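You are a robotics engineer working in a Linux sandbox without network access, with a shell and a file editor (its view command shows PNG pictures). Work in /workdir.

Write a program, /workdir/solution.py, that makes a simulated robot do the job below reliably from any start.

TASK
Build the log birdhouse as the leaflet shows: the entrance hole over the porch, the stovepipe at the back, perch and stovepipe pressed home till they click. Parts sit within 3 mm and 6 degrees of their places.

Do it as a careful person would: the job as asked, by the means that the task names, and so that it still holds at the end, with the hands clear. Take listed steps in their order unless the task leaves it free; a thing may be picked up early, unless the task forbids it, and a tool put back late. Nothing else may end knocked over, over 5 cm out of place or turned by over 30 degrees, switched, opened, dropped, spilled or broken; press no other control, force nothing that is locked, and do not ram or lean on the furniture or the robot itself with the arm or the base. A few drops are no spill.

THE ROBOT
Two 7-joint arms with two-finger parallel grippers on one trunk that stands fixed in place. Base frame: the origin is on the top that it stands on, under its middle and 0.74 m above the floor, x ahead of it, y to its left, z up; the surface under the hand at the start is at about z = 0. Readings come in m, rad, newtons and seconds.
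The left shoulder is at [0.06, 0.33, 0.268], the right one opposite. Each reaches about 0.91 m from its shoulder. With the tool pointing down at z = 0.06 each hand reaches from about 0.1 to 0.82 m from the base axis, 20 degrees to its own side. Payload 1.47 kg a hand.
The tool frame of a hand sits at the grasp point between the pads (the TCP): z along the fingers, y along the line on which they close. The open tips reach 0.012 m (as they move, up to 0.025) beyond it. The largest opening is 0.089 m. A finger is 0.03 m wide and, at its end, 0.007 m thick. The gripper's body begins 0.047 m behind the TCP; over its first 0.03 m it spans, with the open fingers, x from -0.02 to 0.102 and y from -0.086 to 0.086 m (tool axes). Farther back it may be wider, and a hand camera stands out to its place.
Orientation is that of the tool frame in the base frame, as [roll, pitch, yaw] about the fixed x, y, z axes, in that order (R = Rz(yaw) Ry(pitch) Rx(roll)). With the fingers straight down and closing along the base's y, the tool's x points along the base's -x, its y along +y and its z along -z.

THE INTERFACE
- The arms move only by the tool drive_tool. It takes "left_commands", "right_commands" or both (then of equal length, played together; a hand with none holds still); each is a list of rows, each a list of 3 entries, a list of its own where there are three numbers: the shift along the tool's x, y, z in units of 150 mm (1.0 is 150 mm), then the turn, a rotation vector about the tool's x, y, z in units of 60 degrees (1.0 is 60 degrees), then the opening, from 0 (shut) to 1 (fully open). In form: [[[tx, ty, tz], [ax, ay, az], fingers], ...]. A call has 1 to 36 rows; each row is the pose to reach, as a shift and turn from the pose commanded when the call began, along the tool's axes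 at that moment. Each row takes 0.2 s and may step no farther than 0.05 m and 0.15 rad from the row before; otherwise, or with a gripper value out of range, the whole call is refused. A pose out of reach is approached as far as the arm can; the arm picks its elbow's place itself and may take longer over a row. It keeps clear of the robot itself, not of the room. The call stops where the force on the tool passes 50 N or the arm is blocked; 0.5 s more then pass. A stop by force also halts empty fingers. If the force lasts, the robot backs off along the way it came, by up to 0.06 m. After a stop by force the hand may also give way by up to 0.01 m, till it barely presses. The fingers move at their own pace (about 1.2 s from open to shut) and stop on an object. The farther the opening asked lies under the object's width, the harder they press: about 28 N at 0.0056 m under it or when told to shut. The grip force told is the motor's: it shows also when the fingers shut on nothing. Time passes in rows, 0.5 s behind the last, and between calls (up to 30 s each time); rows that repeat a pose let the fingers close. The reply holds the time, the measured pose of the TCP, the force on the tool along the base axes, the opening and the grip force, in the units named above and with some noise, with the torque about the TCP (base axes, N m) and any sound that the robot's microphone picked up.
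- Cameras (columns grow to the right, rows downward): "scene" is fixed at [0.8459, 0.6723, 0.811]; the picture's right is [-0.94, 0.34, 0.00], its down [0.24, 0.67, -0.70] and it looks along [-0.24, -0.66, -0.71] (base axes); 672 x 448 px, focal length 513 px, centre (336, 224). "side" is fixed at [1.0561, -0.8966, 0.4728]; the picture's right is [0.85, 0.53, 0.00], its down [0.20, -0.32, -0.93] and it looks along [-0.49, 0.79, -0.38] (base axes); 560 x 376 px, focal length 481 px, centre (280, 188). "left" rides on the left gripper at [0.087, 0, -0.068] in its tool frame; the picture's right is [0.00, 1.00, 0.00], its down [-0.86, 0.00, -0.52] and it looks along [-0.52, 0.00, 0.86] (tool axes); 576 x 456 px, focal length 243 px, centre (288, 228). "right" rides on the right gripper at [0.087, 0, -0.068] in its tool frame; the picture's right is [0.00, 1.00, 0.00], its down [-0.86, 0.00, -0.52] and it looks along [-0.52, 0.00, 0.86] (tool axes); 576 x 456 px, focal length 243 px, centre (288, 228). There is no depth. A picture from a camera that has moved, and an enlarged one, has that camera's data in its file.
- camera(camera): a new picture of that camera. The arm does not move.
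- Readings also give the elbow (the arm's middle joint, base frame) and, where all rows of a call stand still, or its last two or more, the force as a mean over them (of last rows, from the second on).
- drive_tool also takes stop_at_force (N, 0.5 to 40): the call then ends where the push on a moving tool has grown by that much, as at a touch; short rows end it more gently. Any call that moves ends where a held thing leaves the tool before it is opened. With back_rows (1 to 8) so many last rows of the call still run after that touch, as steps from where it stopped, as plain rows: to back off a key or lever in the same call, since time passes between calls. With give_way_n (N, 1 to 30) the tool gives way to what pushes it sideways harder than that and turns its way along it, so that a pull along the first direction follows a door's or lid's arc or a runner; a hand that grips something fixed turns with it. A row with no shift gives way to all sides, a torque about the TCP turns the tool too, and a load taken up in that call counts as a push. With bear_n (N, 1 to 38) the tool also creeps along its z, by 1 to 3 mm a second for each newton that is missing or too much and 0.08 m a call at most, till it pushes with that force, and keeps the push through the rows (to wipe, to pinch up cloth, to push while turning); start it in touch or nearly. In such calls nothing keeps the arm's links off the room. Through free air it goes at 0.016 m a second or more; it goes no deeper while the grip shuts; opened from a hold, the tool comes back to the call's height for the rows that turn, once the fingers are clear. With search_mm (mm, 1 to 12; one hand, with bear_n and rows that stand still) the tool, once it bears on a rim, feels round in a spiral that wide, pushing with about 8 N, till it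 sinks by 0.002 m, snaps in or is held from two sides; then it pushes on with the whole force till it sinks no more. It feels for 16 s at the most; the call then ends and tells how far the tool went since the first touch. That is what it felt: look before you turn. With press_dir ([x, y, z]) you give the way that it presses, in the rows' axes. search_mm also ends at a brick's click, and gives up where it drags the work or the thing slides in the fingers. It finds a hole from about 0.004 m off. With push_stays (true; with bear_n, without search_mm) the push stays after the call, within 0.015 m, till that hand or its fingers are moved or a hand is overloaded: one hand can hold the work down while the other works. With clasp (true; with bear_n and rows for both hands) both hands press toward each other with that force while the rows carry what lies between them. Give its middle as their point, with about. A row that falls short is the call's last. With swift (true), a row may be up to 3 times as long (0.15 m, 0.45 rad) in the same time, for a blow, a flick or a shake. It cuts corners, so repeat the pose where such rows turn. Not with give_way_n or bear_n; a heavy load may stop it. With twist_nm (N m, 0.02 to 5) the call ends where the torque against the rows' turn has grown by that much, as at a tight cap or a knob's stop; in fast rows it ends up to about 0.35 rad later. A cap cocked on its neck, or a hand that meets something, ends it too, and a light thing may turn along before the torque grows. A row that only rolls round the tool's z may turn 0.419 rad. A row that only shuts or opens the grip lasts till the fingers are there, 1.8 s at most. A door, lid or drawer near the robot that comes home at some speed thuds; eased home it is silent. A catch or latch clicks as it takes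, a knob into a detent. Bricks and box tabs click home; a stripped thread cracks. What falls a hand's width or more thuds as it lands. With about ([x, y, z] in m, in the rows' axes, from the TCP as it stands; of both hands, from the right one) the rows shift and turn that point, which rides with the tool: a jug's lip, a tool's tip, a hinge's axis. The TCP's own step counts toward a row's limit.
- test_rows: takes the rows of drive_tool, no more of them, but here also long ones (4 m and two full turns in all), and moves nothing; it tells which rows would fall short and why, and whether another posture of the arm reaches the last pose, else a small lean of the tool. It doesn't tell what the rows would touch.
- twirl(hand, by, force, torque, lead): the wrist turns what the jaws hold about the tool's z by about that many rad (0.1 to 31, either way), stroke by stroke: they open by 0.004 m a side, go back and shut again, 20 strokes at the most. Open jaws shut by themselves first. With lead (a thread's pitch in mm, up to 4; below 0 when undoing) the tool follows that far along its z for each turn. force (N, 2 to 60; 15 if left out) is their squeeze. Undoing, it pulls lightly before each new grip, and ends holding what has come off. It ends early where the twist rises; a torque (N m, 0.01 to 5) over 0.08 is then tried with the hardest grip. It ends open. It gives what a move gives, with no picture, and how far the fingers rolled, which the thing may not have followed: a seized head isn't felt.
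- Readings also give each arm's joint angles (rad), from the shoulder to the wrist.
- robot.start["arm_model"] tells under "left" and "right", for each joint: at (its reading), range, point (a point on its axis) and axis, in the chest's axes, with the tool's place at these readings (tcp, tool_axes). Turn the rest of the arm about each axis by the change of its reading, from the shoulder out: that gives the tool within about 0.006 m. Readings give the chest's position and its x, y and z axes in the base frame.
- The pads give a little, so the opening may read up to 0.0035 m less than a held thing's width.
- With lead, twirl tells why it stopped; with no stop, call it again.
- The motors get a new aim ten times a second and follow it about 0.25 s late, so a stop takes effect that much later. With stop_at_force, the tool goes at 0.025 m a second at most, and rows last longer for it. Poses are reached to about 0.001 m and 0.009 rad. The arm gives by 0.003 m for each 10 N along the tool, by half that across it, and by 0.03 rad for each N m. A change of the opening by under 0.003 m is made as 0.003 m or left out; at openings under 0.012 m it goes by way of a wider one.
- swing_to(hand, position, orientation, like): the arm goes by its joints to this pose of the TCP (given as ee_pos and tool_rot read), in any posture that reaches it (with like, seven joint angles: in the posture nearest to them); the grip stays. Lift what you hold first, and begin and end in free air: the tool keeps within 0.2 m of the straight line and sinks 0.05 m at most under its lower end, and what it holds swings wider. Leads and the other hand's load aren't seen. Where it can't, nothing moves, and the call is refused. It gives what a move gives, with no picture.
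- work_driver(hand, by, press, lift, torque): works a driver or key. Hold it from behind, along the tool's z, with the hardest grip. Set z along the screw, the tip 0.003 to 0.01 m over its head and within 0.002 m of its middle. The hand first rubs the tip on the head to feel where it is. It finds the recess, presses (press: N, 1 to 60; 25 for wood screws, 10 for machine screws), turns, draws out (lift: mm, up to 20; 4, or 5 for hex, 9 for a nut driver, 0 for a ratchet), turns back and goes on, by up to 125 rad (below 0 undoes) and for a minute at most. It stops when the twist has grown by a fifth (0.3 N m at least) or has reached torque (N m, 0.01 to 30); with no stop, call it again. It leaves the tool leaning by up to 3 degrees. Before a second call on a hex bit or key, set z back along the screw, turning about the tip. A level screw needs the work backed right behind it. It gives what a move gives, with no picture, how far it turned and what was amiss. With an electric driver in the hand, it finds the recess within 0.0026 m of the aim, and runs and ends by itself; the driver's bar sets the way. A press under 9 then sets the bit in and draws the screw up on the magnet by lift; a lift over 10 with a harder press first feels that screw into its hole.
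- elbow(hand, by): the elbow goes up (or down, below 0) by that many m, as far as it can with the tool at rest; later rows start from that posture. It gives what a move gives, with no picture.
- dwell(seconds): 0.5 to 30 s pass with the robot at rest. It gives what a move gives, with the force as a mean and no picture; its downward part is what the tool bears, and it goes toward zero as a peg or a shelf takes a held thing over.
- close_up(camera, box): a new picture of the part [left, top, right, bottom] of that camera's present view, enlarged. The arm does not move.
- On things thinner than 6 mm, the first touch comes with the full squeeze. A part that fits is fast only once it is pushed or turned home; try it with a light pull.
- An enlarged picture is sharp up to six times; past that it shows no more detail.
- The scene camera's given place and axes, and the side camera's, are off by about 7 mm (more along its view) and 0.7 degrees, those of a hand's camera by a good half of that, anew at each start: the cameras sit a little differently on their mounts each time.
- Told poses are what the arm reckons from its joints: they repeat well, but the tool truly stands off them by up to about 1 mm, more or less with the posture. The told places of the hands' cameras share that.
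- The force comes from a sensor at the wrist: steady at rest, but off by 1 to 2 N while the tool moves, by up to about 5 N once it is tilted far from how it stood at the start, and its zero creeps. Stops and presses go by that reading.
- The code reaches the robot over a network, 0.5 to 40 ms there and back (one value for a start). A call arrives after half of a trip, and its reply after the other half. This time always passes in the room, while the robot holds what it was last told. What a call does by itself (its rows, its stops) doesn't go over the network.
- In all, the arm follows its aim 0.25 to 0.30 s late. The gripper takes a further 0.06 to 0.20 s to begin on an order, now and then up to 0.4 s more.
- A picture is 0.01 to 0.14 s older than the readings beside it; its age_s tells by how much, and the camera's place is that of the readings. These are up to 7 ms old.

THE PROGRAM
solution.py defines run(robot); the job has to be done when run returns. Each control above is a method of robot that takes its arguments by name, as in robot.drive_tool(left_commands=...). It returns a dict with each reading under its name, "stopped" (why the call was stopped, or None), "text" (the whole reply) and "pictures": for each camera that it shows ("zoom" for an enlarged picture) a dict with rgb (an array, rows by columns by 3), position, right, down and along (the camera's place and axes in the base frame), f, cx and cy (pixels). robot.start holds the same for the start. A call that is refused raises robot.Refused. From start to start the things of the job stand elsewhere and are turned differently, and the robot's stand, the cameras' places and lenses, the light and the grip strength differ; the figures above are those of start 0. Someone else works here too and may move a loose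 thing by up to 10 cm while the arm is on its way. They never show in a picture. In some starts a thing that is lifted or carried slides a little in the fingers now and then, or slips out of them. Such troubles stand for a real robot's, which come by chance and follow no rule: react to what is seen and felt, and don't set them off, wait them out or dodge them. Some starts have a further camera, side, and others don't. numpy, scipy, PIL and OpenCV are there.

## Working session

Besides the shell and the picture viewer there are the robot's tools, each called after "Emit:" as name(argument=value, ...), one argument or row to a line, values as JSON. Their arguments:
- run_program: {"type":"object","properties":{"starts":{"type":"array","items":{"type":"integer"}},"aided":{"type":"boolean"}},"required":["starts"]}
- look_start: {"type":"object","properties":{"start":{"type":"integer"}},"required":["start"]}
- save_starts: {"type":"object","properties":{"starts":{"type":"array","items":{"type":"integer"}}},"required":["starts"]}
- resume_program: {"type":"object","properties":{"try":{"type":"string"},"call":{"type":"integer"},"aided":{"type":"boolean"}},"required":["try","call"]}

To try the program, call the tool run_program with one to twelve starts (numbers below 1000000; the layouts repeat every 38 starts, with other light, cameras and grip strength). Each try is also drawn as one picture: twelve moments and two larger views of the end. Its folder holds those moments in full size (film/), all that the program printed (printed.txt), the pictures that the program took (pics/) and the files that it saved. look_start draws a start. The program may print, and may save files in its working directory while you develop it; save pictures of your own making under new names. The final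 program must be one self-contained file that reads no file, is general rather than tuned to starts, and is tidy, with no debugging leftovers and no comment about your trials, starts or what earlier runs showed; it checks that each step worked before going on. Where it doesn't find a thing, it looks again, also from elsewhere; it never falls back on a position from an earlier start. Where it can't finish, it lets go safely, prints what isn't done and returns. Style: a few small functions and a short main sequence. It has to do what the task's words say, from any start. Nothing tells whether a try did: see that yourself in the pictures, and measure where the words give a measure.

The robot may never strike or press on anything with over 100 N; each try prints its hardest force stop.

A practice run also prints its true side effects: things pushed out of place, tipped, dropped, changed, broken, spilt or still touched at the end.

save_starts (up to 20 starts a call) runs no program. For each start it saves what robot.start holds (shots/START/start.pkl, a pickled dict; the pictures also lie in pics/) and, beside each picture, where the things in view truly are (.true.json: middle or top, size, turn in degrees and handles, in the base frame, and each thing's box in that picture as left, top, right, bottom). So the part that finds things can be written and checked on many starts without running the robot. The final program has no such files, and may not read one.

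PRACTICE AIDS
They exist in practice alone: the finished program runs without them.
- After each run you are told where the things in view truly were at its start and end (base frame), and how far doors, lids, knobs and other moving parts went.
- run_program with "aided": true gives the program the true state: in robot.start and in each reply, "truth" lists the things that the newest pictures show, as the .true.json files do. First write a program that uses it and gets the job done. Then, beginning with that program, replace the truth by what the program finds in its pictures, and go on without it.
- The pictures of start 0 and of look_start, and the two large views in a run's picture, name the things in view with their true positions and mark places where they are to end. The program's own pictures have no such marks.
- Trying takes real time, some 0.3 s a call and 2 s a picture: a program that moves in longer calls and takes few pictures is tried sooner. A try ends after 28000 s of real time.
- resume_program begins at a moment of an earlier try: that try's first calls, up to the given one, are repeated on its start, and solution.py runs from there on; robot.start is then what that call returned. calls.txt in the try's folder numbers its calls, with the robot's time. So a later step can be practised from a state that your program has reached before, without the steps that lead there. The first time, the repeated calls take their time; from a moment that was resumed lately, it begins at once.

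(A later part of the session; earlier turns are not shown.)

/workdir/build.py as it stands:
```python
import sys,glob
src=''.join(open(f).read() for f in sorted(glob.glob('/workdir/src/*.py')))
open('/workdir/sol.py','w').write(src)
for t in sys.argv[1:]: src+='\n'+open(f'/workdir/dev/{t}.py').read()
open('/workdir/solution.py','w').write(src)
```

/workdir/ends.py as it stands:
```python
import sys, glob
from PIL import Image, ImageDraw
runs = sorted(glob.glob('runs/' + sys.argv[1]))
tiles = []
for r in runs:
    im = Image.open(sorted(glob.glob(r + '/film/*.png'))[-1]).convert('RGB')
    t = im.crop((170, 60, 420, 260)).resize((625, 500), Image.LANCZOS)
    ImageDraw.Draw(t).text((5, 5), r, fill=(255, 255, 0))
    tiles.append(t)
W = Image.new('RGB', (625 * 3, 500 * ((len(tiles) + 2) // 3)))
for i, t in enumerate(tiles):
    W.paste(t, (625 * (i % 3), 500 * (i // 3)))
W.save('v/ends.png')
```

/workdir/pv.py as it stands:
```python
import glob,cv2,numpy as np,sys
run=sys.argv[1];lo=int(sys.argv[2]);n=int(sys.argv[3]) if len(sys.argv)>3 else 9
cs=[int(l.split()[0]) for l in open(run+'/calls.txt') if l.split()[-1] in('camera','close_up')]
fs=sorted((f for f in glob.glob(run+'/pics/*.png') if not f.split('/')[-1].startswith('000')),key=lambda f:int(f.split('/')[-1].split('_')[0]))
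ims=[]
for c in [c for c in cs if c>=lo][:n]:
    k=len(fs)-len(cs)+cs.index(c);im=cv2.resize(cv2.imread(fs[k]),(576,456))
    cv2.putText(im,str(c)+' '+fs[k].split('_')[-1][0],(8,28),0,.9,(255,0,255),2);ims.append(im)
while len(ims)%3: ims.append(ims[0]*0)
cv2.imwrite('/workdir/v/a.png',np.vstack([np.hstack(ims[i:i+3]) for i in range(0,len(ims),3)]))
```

```bash
cd /workdir && sed -n 960,1372p solution.py
```

```text
                own, some = costs[first:first + batch], upright @ choices[first:first + batch]
                cost = own + (play < 10) + clutter.cost(arm, part.pose @ some, grip.width, grip.width + play)
                free = np.isfinite(cost)
                yield own[0], cost[free], grip, some[free], grip.width + play


def can_grip(arms, part, clutter):
    return any(len(batch[1]) for arm in arms for batch in pickups(arm, part, clutter))


def cheapest(arms, part, goals, clutter, limit=30):
    """The best way, if any, to bring the part to one of the goals, which come as pairs of cost and pose."""
    best, poses = None, np.array([pose for _, pose in goals])
    for arm in arms:
        for least, costs, grip, some, opening in pickups(arm, part, clutter):
            if least + 1 > limit:
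                break
            some, costs = some[costs < limit], costs[costs < limit]
            there = clutter.cost(arm, (poses[None] @ some[:, None]).reshape(-1, 4, 4), grip.width, grip.release)
            total = there.reshape(len(some), len(goals)) + costs[:, None] + [cost for cost, _ in goals]
            if total.size and total.min() < limit:
                which, goal = np.unravel_index(total.argmin(), total.shape)
                limit, best = total.min(), Move(total.min(), arm, part, grip, some[which], opening, poses[goal])
    return best


def clash(first, second):
    """Whether two hands that hold the same part would come too near each other."""
    return any(within_hand(carry(inv(one.grasp) @ other.grasp, hand_skin(other.grip.width, other.opening)), gap, 6)
               for one, other in ((first, second), (second, first)) for gap in (one.grip.width, one.opening))


def meet(giving, taking, clutter):
    """Completes a move that passes a part on with the handiest pose in which the two hands face each other."""
    across = giving.grasp[:3, 2] - taking.grasp[:3, 2]
    pose = frame(rotation=Rotation.align_vectors([(0, taking.arm.side, 0)], [across])[0].as_matrix())
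    poses = np.array([shift(630, 0, 220) @ turn('z', yaw) @ turn('y', spin) @ pose
                      for yaw in both(25) for spin in range(0, 360, 20)])
    costs = sum(move.cost + clutter.cost(move.arm, poses @ move.grasp, move.grip.width, move.opening)
                for move in (giving, taking))
    move = Move(costs.min(), giving.arm, giving.part, giving.grip, giving.grasp, giving.opening, poses[costs.argmin()])
    move.sequel = taking
    return move


def turn_over(arms, part, clutter):
    """A move, if any, that passes an overturned part to the other hand, which takes it the usual way."""
    usual, moves = next(grip for grip in GRIPS if grip.kind == part.kind), []
    for giver, taker in (arms, arms[::-1]):
        givings = [Move(cost, giver, part, grip, grasp, opening) for _, costs, grip, some, opening
                   in pickups(giver, part, clutter) for cost, grasp in zip(costs, some)]
        takings = [Move(cost, taker, part, usual, grasp @ shift(z=3), usual.width + 14)
                   for cost, grasp in zip(*usual.grasps)]
        for giving in sorted(givings, key=lambda move: move.cost)[:8]:
            fitting = (taking for taking in takings if not clash(giving, taking))
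            moves += [meet(giving, taking, clutter) for taking in itertools.islice(fitting, 8)]
    return min((move for move in moves if move.cost < 30), key=lambda move: move.cost, default=None)


def seats(kind, pose):
    """The poses in which a hand may leave a part that belongs at this one, with their costs."""
    if kind in PLUGS:
        ways = [pose @ turn('x', angle) for angle in range(0, 360, 20)]
    else:
        ways = [pose] if kind == 'roof' else [pose, pose @ turn('z', 180)]
    return [(cost, shift(z=drop) @ way) for way in ways for cost, drop in ((0, 0), (2, 4))]


UPRIGHT = turn('y', -90)
COURSES, EAVES = 0.5 + 10.9 * np.arange(7), 77.3
STEPS = ([('perch', shift(PORCH) @ UPRIGHT), ('sill', shift(y=PIN)), ('sill', shift(y=-PIN))]
         + [('log', shift(side, 0, COURSES[course]) @ ACROSS if course % 2 else shift(0, side, COURSES[course]))
            for course in range(1, 7) for side in (PIN, -PIN)]
         + [('entrance gable', shift(PIN, 0, EAVES) @ ACROSS), ('plain gable', shift(-PIN, 0, EAVES) @ ACROSS),
            ('roof', shift(z=EAVES)), ('stovepipe', shift(PEG, 0, RIDGE) @ UPRIGHT)])


# ---------------------------------------------------------------- the workbench

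KIT = ['roof', 'gable', 'gable'] + ['log'] * 12 + ['sill', 'sill', 'perch', 'stovepipe']
LOOKOUTS = [(440, 400), (640, 400), (640, 190), (440, 190), (440, -190), (640, -190), (640, -400), (440, -400)]
# The height of each part's origin over what it lies on, and its pitch there.
LYING = {'roof': (0.7, 0), 'gable': (10.8, 0), 'log': (10.8, 0), 'sill': (0, 0), 'perch': (6.8, -2.7),
         'stovepipe': (6.4, -7.4)}
NEARBY = [(x, 0) for x in both(3)] + [(0, y) for y in both(3, 6)[1:]]


def hole_to_eye(shape, pose, views):
    """The shift along a log and the roll that put its holes on the darkest spots."""
    overs = [shift(x) @ turn('x', angle) for x in both(2, 4) for angle in both(*range(10, 90, 10))]
    return max(overs, key=lambda over: dark_holes(shape, pose @ over, views))


def end_to_end(shape, pose, views):
    """The pose, or one far along its length that fits clearly better: a long part's sides fit there just as well."""
    slid = max((pose @ shift(x) for x in range(-99, 100, 3)), key=lambda other: evidence(shape, other, views))
    return slid if evidence(shape, slid, views) > max(evidence(shape, pose, views), 0) + 15 else pose


class Bench:
    """What the robot knows of the table, and its ways of moving and looking there."""

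    def __init__(self, robot):
        self.arms, self.refusal = [Arm(robot, name) for name in ('left', 'right')], robot.Refused
        self.base, self.fixed, self.parts, self.lost, self.tried = None, [], [], [], []
        self.floor, self.working, self.handling, self.searched = np.zeros(CELLS, np.float32), None, None, False

    def others(self, part=None):
        return self.fixed + [other for other in self.parts if other is not part]

    def loose(self):
        return [part for part in self.parts if not part.placed]

    def clutter(self, *leaving):
        return Clutter(self.floor, [part for part in self.others() if part not in leaving], self.tried)

    def bed(self, kind):
        """The part from which this kind's seat is reckoned."""
        return next(part for part in self.parts if part.kind == 'roof') if kind == 'stovepipe' else self.base

    def missing(self):
        return list((Counter(KIT) - Counter(part.kind for part in self.parts)).elements())

    def lose(self, part):
        part.placed = self.searched = False
        self.parts.remove(part)
        self.lost.append(part)

    # Moving.

    def skyline(self, load):
        """The height to keep over. It allows for loose parts that have been shifted, and for any not yet found."""
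        standing = widen(np.maximum(self.floor, relief(self.others(load))), 28)
        loose = widen(relief([part for part in self.loose() if part is not load]), 110)
        return np.maximum(np.maximum(standing, loose), 110 if self.missing() else 32) + 10

    def travel(self, arm, goal, move=None, opening=None):
        """Takes the hand, and the part that it moves, over everything to the goal or to right above it."""
        if self.working not in (None, arm):
            self.park()
        self.working, points = arm, hand_skin(10, 88 if arm.gap > 40 else 40)
        if move:
            points = np.r_[points, carry(inv(move.grasp), part_skin(move.part.kind, 5))]
        arm.cross(goal, points, self.skyline(move and move.part))
        arm.move([arm.aim], opening, rest=1)

    def park(self):
        if self.working:
            self.travel(self.working, self.working.parking)
        self.working = None

    # Looking.

    def look(self, target, distance, bearings, elevation=68, arms=None):
        """A picture of the target from the handiest of these bearings; None if the hands can get to none."""
        poses = np.array([viewpoint(target, distance, bearing, elevation) for bearing in bearings])
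        choices = []
        for arm in arms or self.arms:
            joints, strain = arm.postures(poses)
            effort = strain + 0.2 * np.abs(joints - arm.joints).max(1) + (arm is not self.working) / 2
            choices += [(cost - arm.side * target[1] / 150, arm, pose) for cost, pose in zip(effort, poses) if cost < 6]
        if not choices:
            return None
        _, arm, pose = min(choices, key=lambda choice: choice[0])
        self.travel(arm, pose)
        return arm.picture()

    def scan(self, targets, bearing):
        views = [self.look((x, y, 0), 310, [np.sign(y) * bearing], 85)
                 or self.look((x, y, 0), 310, range(0, 360, 45), 75) for x, y in targets]
        return [view for view in views if view]

    def find_missing(self, views=()):
        """Looks where parts were last seen, then over the whole table from several sides, till all are found."""
        first, views = bool(views), list(views)
        for part in self.lost:
            self.inspect(part, views)
        for bearing in (None, -90, 0, 150):
            if bearing is not None and self.missing():
                views += self.scan(LOOKOUTS, bearing)
                self.doubt(views)
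            for kinds in views and (('roof', 'gable', 'log'), ('sill', 'perch', 'stovepipe')):
                for part in search([kind for kind in self.missing() if kind in kinds], views, self.others()):
                    if part.kind not in self.missing() or overlaps(part, self.parts):
                        continue
                    if self.refine(part, best_views(views, part.pose[:3, 3])) > 0.65 and first:
                        self.parts.append(part)
                    else:
                        self.inspect(part, views)
        self.lost, self.searched = [part for part in self.lost if part.kind in self.missing()], True

    def inspect(self, hint, views):
        """Adds slanting pictures from all round the hint to the views, and finds a missing part of its kind there."""
        if hint.kind in self.missing():
            middle = hint.pose[:3, 3] * (1, 1, 0) + (0, 0, 30)
            around = [self.look(middle, 270, [bearing + k for k in both(25)], 62) for bearing in range(0, 360, 90)]
            views += [view for view in around if view]
            views += self.scan([middle[:2]] * (around.count(None) > 1), 90)
            self.doubt(views)
            part = views and rummage(hint.kind, views, self.others(), self.floor, middle)
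            if part:
                self.parts.append(part)
                self.refine(part, best_views(views, part.pose[:3, 3]))

    def doubt(self, views):
        """Gives up as lost the loose parts that are plainly not where they were."""
        for view in views:
            view.cover(self.others())
        for part in self.loose():
            near = [view for view in best_views(views, part.pose[:3, 3], 3) if overlooks(view, part.pose[:3, 3])]
            if near and len(marks(part.shape, part.pose, near)) >= 40:
                pose = align(part.shape, part.pose, near, np.multiply(SPREAD[part.kind], 0.25))
                if support(part.shape, pose, near) < 0.4:
                    self.lose(part)

    def lying(self, part, x, y, yaw):
        """The pose in which the part would lie at this place; a sill may slope over the edge of the board."""
        (height, pitch), place = LYING[part.kind], shift(x, y) @ turn('z', yaw)
        if part.kind != 'sill':
            return shift(z=self.floor[cells_of(place[:3, 3])] + height) @ place @ turn('y', pitch)
        sole = level(np.linspace(-70, 70, 71), np.linspace(-11, 11, 12), 1).reshape(-1, 3)
        along, across, z = linprog((0, 0, 1), -sole, -self.floor[cells_of(carry(place, sole))], bounds=(None, None)).x
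        return place @ twist(np.r_[0, 0, z, np.degrees(np.arctan([across, -along, 0]))])

    def raised(self, part):
        """Whether the part rests on others."""
        return part.pose[2, 3] > self.base.pose[2, 3] + BOARD + LYING[part.kind][0] + 8

    def refine(self, part, views):
        """Measures a loose part afresh, as lying flat if the views allow that. Returns how well they agree."""
        for view in views:
            view.cover(self.others(part))
        shape, rolls = part.shape, part.kind == 'log'
        free = align(shape, part.pose, views, np.multiply(SPREAD[part.kind], 0.3), (10, 6, 4, 3, 2))
        if part.kind in ('log', 'sill') and support(shape, free, views) < 0.8:
            free = align(shape, end_to_end(shape, free, views), views, np.multiply(SPREAD[part.kind], 0.3), (3, 2))
        flat = self.lying(part, *free[:2, 3], heading(free))
        tries = [(0, 0, (6, 4, 3, 2, 1.5))] + [(x, y, (3, 2, 1.5)) for x, y in NEARBY]
        lies = [max((align(shape, flat @ shift(x, y), views, (3, 3, 0.3, 0.1, 0.1, 3), reaches)
                     for x, y, reaches in tries), key=lambda pose: evidence(shape, pose, views))]
        overs = ROLLED.get(part.kind, [])
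        if rolls:
            overs = [turn('x', roll(part.pose)), hole_to_eye(shape, flat, views)] + overs
        lies += [align(shape, flat @ over, views, (3, 3, 0.3, 8, 0.1, 3), (4, 3, 2, 1.5), inv(over)) for over in overs]
        scores = [evidence(shape, pose, views) + 15 * dark_holes(shape, pose, views) for pose in lies]
        scores[:2] = [score + share * (30 + abs(score)) for score, share in zip(scores, (0.15, 0.08 * rolls))]
        flat = lies[np.argmax(scores)]
        even = np.ptp(self.floor[cells_of(carry(flat, part_skin(part.kind, 9) * (1, 0.1 if rolls else 1, 1)))]) < 1
        alike = rolls or flat[2, :3] @ free[2, :3] > 0.7
        lead = -1 if buried(part.kind, flat, relief(self.others(part))) else 0.25 if even and alike else 0.03
        part.pose = flat if support(shape, flat, views) + lead >= support(shape, free, views) else free
        if rolls:
            part.pose = unrolled(part.pose) @ turn('x', roll(part.pose))
        return support(shape, part.pose, views)

    def side_views(self, part):
        """Slanting pictures of both faces of a gable or of the roof."""
        yaw = heading(part.pose)
        views = [self.look(part.pose[:3, 3] + (0, 0, 50), 230, [yaw + side + k for k in (0, 20, -20)], 52)
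                 for side in (90, -90)]
        views = [view for view in views if view]
        if not views or self.refine(part, views) < 0.5:
            self.lose(part)
            raise Trouble(f'the {part.kind} is not where it was')
        return views


def entrance(gable, views):
    """How much the gable's face changes along its grain where the entrance hole would be, in all of the views."""
    changes = []
    for view in views:
        side = np.sign(carry(inv(gable.pose), view.camera[None, :3, 3])[0, 1])
        face = carry(gable.pose, level(np.linspace(-18, 18, 9), np.arange(18, 42), 4.9 * side)[..., [0, 2, 1]])
        if view.shows(face, 0).mean() > 0.9:
            changes.append(norm(np.diff(np.log(pixels(view.rgb, view.project(face)) + 20), 2, axis=0), axis=2).mean())
    return min(changes, default=0.18)


def find_base(bench):
    """The base's pose, roughly."""
    for y, bearing in ((0, 90), (0, -90), (80, 0), (-80, 180)):
        view = bench.look((490, y, 40), 240, [bearing], 72, bench.arms[:1])
        if view:
            view.arm.board_colour = board_colour([view])
            for base in search(['base'], [view], [], ((380, 580), (-160, 160))):
                if support(base.shape, base.pose, [view]) > 0.7:
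                    return shift(*base.pose[:2, 3], RESTING['base']) @ turn('z', heading(base.pose))
    raise Trouble('the base was not found')


def mount(views, lens, base, reaches):
    """The camera's pose on the hand and the base's pose, near the given ones, that agree with the views."""
    def scene(values):
        return [(v, v.tool @ lens @ twist(values[:6]), SHAPES['base'], base @ twist(values[6:])) for v in views]

    values = settle(scene, (4, 4, 5, 0.6, 0.6, 0.6, 5, 5, 0.1, 0.1, 0.1, 2), reaches)
    return lens @ twist(values[:6]), base @ twist(values[6:])


def calibrate(bench, arm, base):
    """Finds how the hand's camera sits from pictures of the base's pins. Returns the base's pose and the pictures."""
    shape, views, zooms, trials = SHAPES['base'], [], [], []
    for bearing in (90, 0, -90, 180):
        view = bench.look(carry(base, np.array([[20, 0, 35]]))[0], 215, [arm.side * bearing], arms=[arm])
        if view:
            views.append(view)
            zooms.append(arm.close_up(view, carry(base, box((-62, 112), (-62, 62), (0, 90)))))
    base = align(shape, base, views, (6, 6, 0.1, 0.1, 0.1, 3), (14, 10, 8, 6))
    for (x, y), z in itertools.product([(0, 0), (6, 0), (-6, 0), (0, 6), (0, -6)], both(8, 16, 24)):
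        arm.lens, pose = mount(views, LENS @ shift(x, y, z), base, (12, 8, 6, 4, 3, 2))
        trials.append((support(shape, pose, views) - abs(x + y) / 100, arm.lens, pose))
    _, arm.lens, base = max(trials, key=lambda trial: trial[0])
    arm.lens, base = mount(zooms, arm.lens, base, (10, 6, 4, 3, 2, 2))
    if len(zooms) < 3 or support(shape, base, zooms) < 0.6:
        raise Trouble(f'the {arm.name} camera could not be calibrated')
    return base, views


def get_to_know(bench):
    """Finds the base, calibrates both cameras on it, and finds the leaflet and the parts."""
    for arm in bench.arms[::-1]:
        bench.working = arm
        bench.park()
    base, views = find_base(bench), []
    for arm, lookouts in zip(bench.arms, (LOOKOUTS[3::-1], LOOKOUTS[4:])):
        base, own = calibrate(bench, arm, base)
        bench.base = bench.base or Part('base', base)
        arm.shift_by(bench.base.pose[:3, 3] - base[:3, 3])
        own += bench.scan(lookouts, 90)
        arm.board_colour = board_colour(own)
        views += own
    for view in views:
        view.cover([])
    leaflet = Part('leaflet', fit('leaflet', spots('leaflet', views, ((220, 380), (-150, 150)))[0][1], views))
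    bench.floor, bench.fixed = ground(bench.base), [bench.base, leaflet]
    for arm in bench.arms:
        arm.leaflet_top = carry(leaflet.pose, leaflet.shape[0][0][2:4])
    bench.find_missing(views)


# ---------------------------------------------------------------- choosing the next move

def havens(bench, part, count, shunning=()):
    """For each way round, the roomiest few places on the board to set the part down: pairs of cost and pose."""
    taken = (relief(bench.others(part)) > 0) | (np.abs(bench.floor - bench.base.pose[2, 3] - BOARD) > 1)
    room = cv2.distanceTransform(np.uint8(~taken), cv2.DIST_L2, 3)
    places, found = level(np.arange(390, 680, 10), np.arange(-420, 421, 10), 0).reshape(-1, 3), []
    for yaw in range(0, 360, 30):
        around = room[cells_of(places[:, None] + carry(turn('z', yaw), part_skin(part.kind, 9)))].min(1)
        cost = (3 * ramp(around, 40, 8) + ramp(places[:, 0], 560, 680) + 1e3 * (around < 8)
                + norm(places[:, :2] - part.pose[:2, 3], axis=1) / 300)
        for spot in shunning:
            cost += 6 * ramp(norm(places[:, :2] - spot[:2, 3], axis=1), 200, 100)
        for _ in range(count):
            best = cost.argmin()
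            if cost[best] < 1e3:
                found.append((cost[best], bench.lying(part, *places[best, :2], yaw)))
            cost += 1e3 * (norm(places - places[best], axis=1) < 70)
    return sorted(found, key=lambda haven: haven[0])


def set_downs(kind, places):
    """The poses in which a hand may leave a part at these places; a log may be left rolled."""
    rolls = (0, 30, -30, 55, -55) if kind == 'log' else (0,)
    return [(cost + abs(angle) / 8 + drop / 2, shift(z=drop) @ pose @ turn('x', angle))
            for cost, pose in places for angle in rolls for drop in (0, 4)]


def detour(bench, part, goals, direct):
    """The best move, if any, to a place from which the part's goal is easier to reach than by the direct move."""
    clutter, places, limit = bench.clutter(part), [], direct.cost - 2.5 if direct else 14
    if not can_grip(bench.arms, part, clutter):
        return None
    for cost, pose in havens(bench, part, 3):
        bound = min([limit] + [total + 2 - cost for total, _ in places])
        onward = cheapest(bench.arms, Part(part.kind, pose), goals, clutter, bound)
        if onward:
            places.append((cost + onward.cost, pose))
    places.sort(key=lambda place: place[0])
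    for first in range(0, len(places), 4):
        move = cheapest(bench.arms, part, set_downs(part.kind, places[first:first + 4]), clutter,
                        direct.cost + places[0][0] if direct else 45)
        if move or direct:
            return move
    return None


def neighbours(bench, spot, part):
    """The loose parts near the spot, other than this one, nearest first."""
    distances = {other: norm(carry(other.pose, part_skin(other.kind, 9))[:, :2] - spot[:2, 3], axis=1).min()
                 for other in bench.loose() if other is not part}
    return sorted((other for other in distances if distances[other] < 110), key=distances.get)


def take_away(bench, parts, shunning):
    """A move, if any, that takes one of the parts, the first if it can, far from the shunned poses."""
    for part in parts:
        places = havens(bench, part, 1, shunning)[:6]
        move = places and cheapest(bench.arms, part, set_downs(part.kind, places), bench.clutter(part))
        if move:
            return move
    return None


def clear_way(bench, part, seat):
    """A move, if any, that takes away a loose part which keeps the hand from this one or from its seat."""
    stuck = not can_grip(bench.arms, part, bench.clutter(part))
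    near = neighbours(bench, part.pose if stuck else seat, part)
    if stuck and not can_grip(bench.arms, part, bench.clutter(part, *near)):
        return None
    near.sort(key=lambda other: stuck and not can_grip(bench.arms, part, bench.clutter(part, other)))
    return take_away(bench, near, (part.pose, seat))
```

Emit:
run_program(
  starts=[83],
)

```text
start 83: the program ran to its end; ended at 1131 s after 713 calls; force stops 0; side effects: none; picture: runs/059_start83/film.png
truly, at the start (base frame, m): split sill log middle [0.676, 0.101, 0.014], turned -96.0 degrees; split sill log middle [0.634, 0.0, 0.014], turned 90.0 degrees; notched log middle [0.697, -0.159, 0.02], turned 75.0 degrees; notched log middle [0.67, -0.37, 0.02], turned 90.0 degrees; notched log middle [0.616, -0.2, 0.02], turned 90.0 degrees; notched log middle [0.616, -0.37, 0.02], turned 90.0 degrees; notched log middle [0.562, -0.2, 0.02], turned 90.0 degrees; notched log middle [0.562, -0.37, 0.02], turned 90.0 degrees; notched log middle [0.508, -0.2, 0.02], turned 90.0 degrees; notched log middle [0.508, -0.37, 0.02], turned 90.0 degrees; notched log middle [0.454, -0.2, 0.02], turned 90.0 degrees; notched log middle [0.454, -0.37, 0.02], turned 90.0 degrees; notched log middle [0.375, -0.174, 0.02], turned 69.0 degrees; notched log middle [0.4, -0.37, 0.02], turned 90.0 degrees; entrance gable middle [0.465, 0.135, 0.049], turned -180.0 degrees; plain gable middle [0.517, 0.249, 0.049], turned 6.0 degrees
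truly, at the end (base frame, m): split sill log middle [0.464, 0.048, 0.026], turned 1.0 degrees; split sill log middle [0.464, -0.048, 0.026], turned -180.0 degrees; notched log middle [0.417, -0.001, 0.054], turned 90.0 degrees; notched log middle [0.464, -0.048, 0.086], turned -179.0 degrees; notched log middle [0.513, -0.001, 0.054], turned 90.0 degrees; notched log middle [0.464, 0.048, 0.086], turned -180.0 degrees; notched log middle [0.465, -0.048, 0.043], turned 0.0 degrees; notched log middle [0.512, 0.001, 0.075], turned -90.0 degrees; notched log middle [0.512, 0.0, 0.032], turned -90.0 degrees; notched log middle [0.465, -0.049, 0.065], turned -180.0 degrees; notched log middle [0.464, 0.048, 0.043], turned 0.0 degrees; notched log middle [0.464, 0.048, 0.065], turned -180.0 degrees; notched log middle [0.416, 0.0, 0.032], turned 90.0 degrees; notched log middle [0.416, -0.001, 0.075], turned -90.0 degrees; entrance gable middle [0.512, 0.0, 0.126], turned 90.0 degrees; plain gable middle [0.416, -0.001, 0.126], turned -90.0 degrees
log: the right arm was stopped (stopped (right hand): the held thing left the tool; the commanded pose is now the measured one)
stovepipe: the left arm was stopped (stopped (left hand): the held thing left the tool; the commanded pose is now the measured one)
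stovepipe: the stovepipe is not where it was
stovepipe: the stovepipe is not where it was
stovepipe: the stovepipe is not where it was
stovepipe: the stovepipe is not where it was
stovepipe: the stovepipe is not where it was
stovepipe: the stovepipe is not where it was
Stopped: the stovepipe could not be put in. Not put in: stovepipe.
```

```bash
cd /workdir && python3 build.py && cat runs/059_start83/mem.txt
```

```text
start rss 92
route hwm 127 -> 150 rss 122 cpu 0 
calibrate hwm 150 -> 168 rss 168 cpu 3 
route hwm 176 -> 189 rss 162 cpu 0 
calibrate hwm 172 -> 200 rss 200 cpu 3 
tint_maps hwm 204 -> 362 rss 362 cpu 0 
tint_maps hwm 363 -> 523 rss 362 cpu 1 
install hwm 523 -> 523 rss 374 cpu 4 perch
install hwm 523 -> 523 rss 398 cpu 4 sill
install hwm 523 -> 523 rss 398 cpu 3 sill
install hwm 523 -> 523 rss 400 cpu 5 log
install hwm 523 -> 523 rss 400 cpu 3 log
install hwm 523 -> 523 rss 400 cpu 3 log
install hwm 523 -> 523 rss 400 cpu 3 log
install hwm 523 -> 523 rss 400 cpu 3 log
install hwm 523 -> 523 rss 400 cpu 3 log
install hwm 523 -> 523 rss 400 cpu 2 log
install hwm 523 -> 523 rss 375 cpu 3 log
install hwm 523 -> 523 rss 375 cpu 3 log
install hwm 523 -> 523 rss 382 cpu 15 log
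install hwm 523 -> 523 rss 382 cpu 3 log
install hwm 523 -> 523 rss 382 cpu 3 log
install hwm 523 -> 523 rss 382 cpu 3 entrance gable
install hwm 523 -> 523 rss 382 cpu 2 plain gable
install hwm 523 -> 523 rss 382 cpu 2 roof
cost hwm 523 -> 537 rss 427 cpu 0 
cost hwm 537 -> 674 rss 437 cpu 1 
cost hwm 674 -> 689 rss 441 cpu 1 
cost hwm 689 -> 704 rss 427 cpu 1 
cost hwm 708 -> 722 rss 536 cpu 1 
cost hwm 722 -> 739 rss 536 cpu 1 
cost hwm 756 -> 773 rss 564 cpu 1 
cost hwm 774 -> 783 rss 565 cpu 1 
install hwm 523 -> 783 rss 492 cpu 375 stovepipe
```

```bash
cd /workdir; cmp solution.py /tmp/solution_057.py && echo clean; awk '$2>860 && ($4=="camera"||$4=="close_up")' runs/059_start83/calls.txt | awk '{printf "%s@%s ", $1,$2}'; echo; python3 ends.py '059*'; python3 -c "
from PIL import Image
Image.open('v/ends.png').crop((0,0,625,500)).save('v/ends.png')"; sed -n 1470,1730p solution.py
```

```text
clean
588@876.2 590@878.0 596@886.0 603@895.6 606@899.0 609@904.7 612@907.4 615@939.6 618@945.3 620@946.7 625@952.0 628@955.4 631@959.2 634@965.1 637@974.2 640@977.6 643@981.3 646@987.3 649@1000.4 653@1004.0 656@1007.0 659@1012.7 662@1015.4 665@1027.6 667@1029.0 671@1033.0 674@1035.6 677@1039.3 680@1045.3 687@1064.1 689@1065.9 697@1078.5 700@1081.0 703@1084.7 706@1090.7 709@1123.5 
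def push(bench, part, paths):
    """Pushes the part along the handiest of the paths and finds it again. Returns whether any of them served."""
    (own, tools), clutter, choices = pushers(), bench.clutter(part), []
    for path, arm in itertools.product(paths, bench.arms):
        costs = own + np.max([clutter.cost(arm, pose @ tools, 0, 1) for pose in path], 0)
        choices.append((costs.min(), arm, np.array(path) @ tools[costs.argmin()]))
    cost, arm, way = min(choices, key=lambda choice: choice[0], default=(np.inf, None, None))
    if cost < 30:
        bench.travel(arm, way[0] @ shift(z=-BACK), opening=0)
        arm.slide(way[0] @ shift(z=-BACK), rest=2)
        confirm(bench, Move(0, arm, part, None, None, 0))
        for pose, step in zip(way, (5, 2, 1, 2)):
            if arm.feel(pose, 3.5, step) > 3:
                break
        arm.slide(arm.aim @ shift(z=-BACK))
        bench.lose(part)
        bench.find_missing()
    return cost < 30


def gripping(move):
    return move.arm.opening == 0 and -7 < move.arm.gap - move.grip.width < 2.5


def check_grip(move):
    if not gripping(move):
        raise Trouble(f'the {move.part.kind} is not in the fingers')


SLIPS = [np.zeros(6)] + [np.eye(6)[k] * size * sign for k, size in ((0, 4), (0, 9), (2, 4), (4, 5), (4, 12))
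                         for sign in (1, -1)]


def measure_grasp(bench, move):
    """Sees how the part sits in the fingers."""
    check_grip(move)
    arm, shape = move.arm, move.part.shape
    view = arm.picture()
    view.cover([part for part in bench.loose() if part is not move.part])
    pose = view.tool @ inv(move.grasp)
    grasp = inv(move.grip.axes) @ move.grasp
    axes = move.grip.axes @ shift((grasp @ shift(z=18))[0, 3]) @ turn('x', roll(grasp))
    spread = np.array([3, 0.4, 2, 6 if move.part.kind in ('log', 'sill') else 0.3, 3, 0.3])
    kept = align(shape, pose, [view], spread * (0.3, 1, 0.3, 1, 0.3, 1), (3, 2, 1.5), axes)
    slipped = max((align(shape, pose @ axes @ twist(slip) @ inv(axes), [view], spread, reaches, axes)
                   for slip in SLIPS for reaches in ((12, 8, 5, 3, 2), (5, 3, 2))),
                  key=lambda pose: evidence(shape, pose, [view]))
    move.part.pose = slipped if evidence(shape, slipped, [view]) > evidence(shape, kept, [view]) + 7 else kept
    seen = marks(shape, move.part.pose, [view])
    if len(seen) > 40 and seen.mean() < 0.4:
        raise Trouble(f'the {move.part.kind} sits oddly in the fingers')
    move.grasp = inv(move.part.pose) @ view.tool


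def hold_over(bench, move, height):
    """Brings the part to this height over its goal, checking how it sits in the fingers."""
    arm, pose, width = move.arm, shift(z=height) @ move.goal, move.grip.width
    if norm(arm.aim[:2, 3] - (pose @ move.grasp)[:2, 3]) > 15 or apart(arm.aim, pose @ move.grasp)[1] > 5:
        bench.travel(arm, pose @ move.grasp, move)
    else:
        arm.slide(pose @ move.grasp, rest=2)
    for _ in range(4):
        measure_grasp(bench, move)
        lowest = shift(z=6) @ move.goal @ move.grasp
        if np.isinf(bench.clutter(move.part).cost(arm, lowest[None], width, width + 2)[0]):
            raise Trouble(f'the {move.part.kind} has slipped too far in the fingers')
        distance, angle = apart(move.part.pose, pose)
        arm.slide(pose @ move.grasp, rest=2)
        if distance < 2.5 and angle < 2:
            break


def lower(move):
    """Lowers the part till it rests. Returns how high over its goal that is."""
    tool = move.goal @ move.grasp
    if move.arm.feel(shift(z=7) @ tool, 8) < 2:
        move.arm.feel(shift(z=-2.5) @ tool, 4, 1)
    return clearance(move)


def clearance(move):
    return move.arm.tool[2, 3] - (move.goal @ move.grasp)[2, 3]


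def let_go(bench, move):
    arm, bench.handling = move.arm, None
    arm.grip(max(arm.gap + 6, move.grip.release))
    arm.drive(arm.rows(arm.aim @ shift(z=-BACK)) + [arm.aim @ shift(z=-BACK)] * 2)


def set_down(bench, move):
    """Sets the part down on the board, or the roof on the gables."""
    hold_over(bench, move, 20)
    if lower(move) > 6:
        raise Trouble(f'the {move.part.kind} met something on its way down')
    let_go(bench, move)
    move.part.pose = move.goal


def aim_at_board(bench, move, places):
    """Makes the handiest of these places, or of a few roomy ones, the goal for a part that is already held."""
    places = places + set_downs(move.part.kind, havens(bench, move.part, 2))
    tools = np.array([pose @ move.grasp for _, pose in places])
    costs = bench.clutter(move.part).cost(move.arm, tools, move.grip.width, move.grip.release)
    move.goal = places[np.argmin(costs + [cost for cost, _ in places])][1]


def pass_on(bench, giving):
    """Passes the part to the other hand. Returns that hand's move, which ends on the board."""
    taking, taker = giving.sequel, giving.sequel.arm
    hold_over(bench, giving, 0)
    tool, bench.working = giving.goal @ taking.grasp, taker
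    bench.travel(taker, tool @ shift(z=-2 * BACK), opening=taking.opening)
    taker.slide(tool @ shift(z=-2 * BACK))
    taker.slide(tool @ shift(z=-BACK), rest=2)
    if taker.feel(tool, 5) < 1.5:
        taker.grip(0)
    leaving, staying = (giving, taking) if gripping(taking) else (taking, giving)
    let_go(bench, leaving)
    leaving.arm.slide(leaving.arm.aim @ shift(z=-BACK))
    bench.working, bench.handling = leaving.arm, staying
    bench.park()
    bench.working = staying.arm
    measure_grasp(bench, taking)
    aim_at_board(bench, taking, [])
    return taking


# Where to feel for a hole or a pin: mostly along the camera's line of sight, in which it measures worst.
PROBES = sorted(itertools.product(both(1.6, 3.2, 4.8), both(1.5)), key=lambda probe: np.abs(probe) @ (1, 2.5))


def bed_in(bench, move):
    """Lowers a part down the pins, and jiggles it till the notches mesh. Returns whether they do."""
    lower(move)
    force = 5.5 + move.arm.force[2].clip(-3, 3)
    for radius, yaw in ((1.5, 0), (2.2, 0), (3, 0), (2.4, 0.8), (2.4, -0.8)):
        if clearance(move) > 1.3:
            move.arm.jiggle(move.goal @ shift(z=clearance(move)) @ turn('z', yaw) @ move.grasp, radius, force)
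    if clearance(move) > 2.1:
        measure_grasp(bench, move)
    return clearance(move) < 2.1


def thread(bench, move):
    """Lowers a sill, log or gable over its two pins."""
    mouth = bench.base.pose[2, 3] + 81 + (0 if move.part.kind == 'sill' else 10.5) - move.goal[2, 3]
    for probe in PROBES[:9]:
        hold_over(bench, move, mouth + 7)
        move.arm.slide(move.goal @ shift(*probe, mouth + 5) @ move.grasp)
        if move.arm.feel(move.goal @ shift(*probe, mouth - 8) @ move.grasp, 3.5, 1.5) < 4:
            break
    else:
        raise Trouble(f'the {move.part.kind} did not go over the pins')
    move.goal = move.goal @ shift(*probe)
    if not any(bed_in(bench, move) for _ in range(3)):
        raise Trouble(f'the {move.part.kind} did not go all the way down')
    let_go(bench, move)


def plug(bench, move):
    """Starts the perch in its hole, or the stovepipe on its peg."""
    move.arm.clicked, slack = False, move.goal[2, 3] - move.seat[2, 3]
    sight = turn('z', heading(move.goal @ move.grasp @ UPRIGHT))
    for probe in PROBES:
        hold_over(bench, move, 14)
        tool = shift(*sight[:2, :2] @ probe) @ move.goal @ move.grasp
        move.arm.slide(shift(z=13 - slack) @ tool, rest=1)
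        move.arm.feel(tool, 6, 1)
        if clearance(move) < 4.5 - slack / 2:
            return let_go(bench, move)
    raise Trouble(f'the {move.part.kind} did not find its place')


def press_home(bench, part):
    """Feels with the fingertips whether the perch or the stovepipe stands, and presses on it till it clicks."""
    arm, top = bench.working, carry(part.pose, part_skin(part.kind, 9))[:, 2].max() + fingertip(0)
    tools = np.array([shift(*part.pose[:2, 3], top) @ turn('z', yaw) @ DOWN for yaw in range(0, 360, 30)])
    tool = tools[bench.clutter(part).cost(arm, tools, 2, 4).argmin()]
    bench.travel(arm, shift(z=20) @ tool, opening=0)
    arm.slide(shift(z=12) @ tool, rest=2)
    standing = arm.feel(shift(z=-14) @ tool, 4, 1) > 6
    for force in (10, 15, 20, 26, 32, 38):
        if standing and not arm.clicked:
            arm.press(force)
    arm.slide(shift(z=BACK) @ tool, rest=2)
    if not standing:
        bench.lose(part)
        raise Trouble(f'the {part.kind} is not in its place')
    if not arm.clicked:
        raise Trouble(f'the {part.kind} did not click')


def back_out(bench):
    """Ends a move that went wrong. A part that is still in the fingers is set down on the board.

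    One that slipped out right over its seat may well have fallen into it, and is returned to be checked.
    """
    move = bench.handling
    if not move:
        return None
    part, held = move.part, gripping(move)
    if held:
        aim_at_board(bench, move, [(4, move.origin)])
        bench.travel(move.arm, shift(z=20) @ move.goal @ move.grasp, move)
        lower(move)
    part.pose = move.arm.aim @ inv(move.grasp)
    if not held and move.seat is not None and norm(part.pose[:2, 3] - move.seat[:2, 3]) < 8:
        part.pose, part.placed = move.seat, True
    elif not (held and clearance(move) < 2):
        bench.lose(part)
    let_go(bench, move)
    return part if part.placed else None


# ---------------------------------------------------------------- the job

def candidates(bench, name):
    """The loose parts that may go in next. Gables are told apart by the hole, the roof's ends by the peg."""
    kind = name.split()[-1]
    parts = [part for part in bench.loose() if part.kind == kind]
    overturned = [part for part in parts if part.overturned]
    if name == 'entrance gable' and not overturned:
        changes = [entrance(gable, bench.side_views(gable)) for gable in parts]
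        parts = [gable for gable, change in zip(parts, changes) if change == max(changes) > 0.15]
    if kind == 'roof' and parts:
        parts[0].pose = fit('roof', parts[0].pose, bench.side_views(parts[0]))
    return overturned or [part for part in parts if bench.raised(part)] or parts


def uncover(bench, kind, parts, seat):
    """Pushes a part that can't be gripped into the open, or else takes away what may hide or prop it."""
    if any(push(bench, part, shoves(bench, part)) for part in parts):
        return
    for part in (parts or [part for part in bench.lost if part.kind == kind])[:1]:
        move = take_away(bench, neighbours(bench, part.pose, part), (part.pose, seat))
        if move:
            fetch(bench, move)
            set_down(bench, move)
    if parts:
        bench.lose(parts[0])


def advance(bench, name, seat):
    """Makes one move toward putting the named part in. Returns the part once it is in."""
    kind = name.split()[-1]
    spare = kind == 'log' and any(part.kind == kind for part in bench.loose())
    if not bench.searched or (kind in bench.missing() and not spare):
        bench.find_missing()
    for _ in range(2 * (kind == 'sill')):
        for sill in [part for part in bench.loose() if part.kind == kind and overhangs(bench, part)]:
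            push(bench, sill, rakings(bench, sill))
    parts = candidates(bench, name)
    move = parts and next_move(bench, parts, seat)
    if not move:
        uncover(bench, kind, parts, seat)
        raise Trouble(f'the fingers cannot get at the {name}' if parts else f'the {name} was not found')
    fetch(bench, move)
    if move.seat is None:
        return set_down(bench, pass_on(bench, move) if move.sequel else move)
    {'roof': set_down, 'perch': plug, 'stovepipe': plug}.get(kind, thread)(bench, move)
```

View /workdir/v/ends.png

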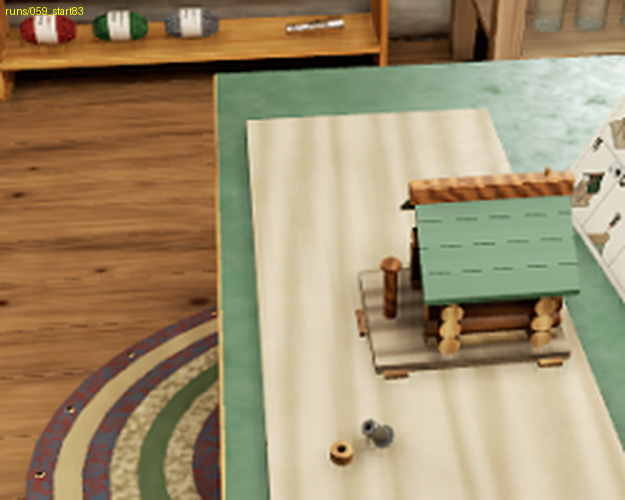

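```bash
cd /workdir && python3 pv.py runs/059_start83 588 12; cp v/a.png v/b.png; python3 pv.py runs/059_start83 631 12; cp v/a.png v/c.png;  python3 pv.py runs/059_start83 667 12; python3 -c "
import cv2
for n in 'abc':
    a=cv2.imread(f'v/{n}.png'); cv2.imwrite(f'v/{n}.png', cv2.resize(a,None,fx=.8,fy=.8,interpolation=cv2.INTER_AREA))"
```

```text
(no output)
```

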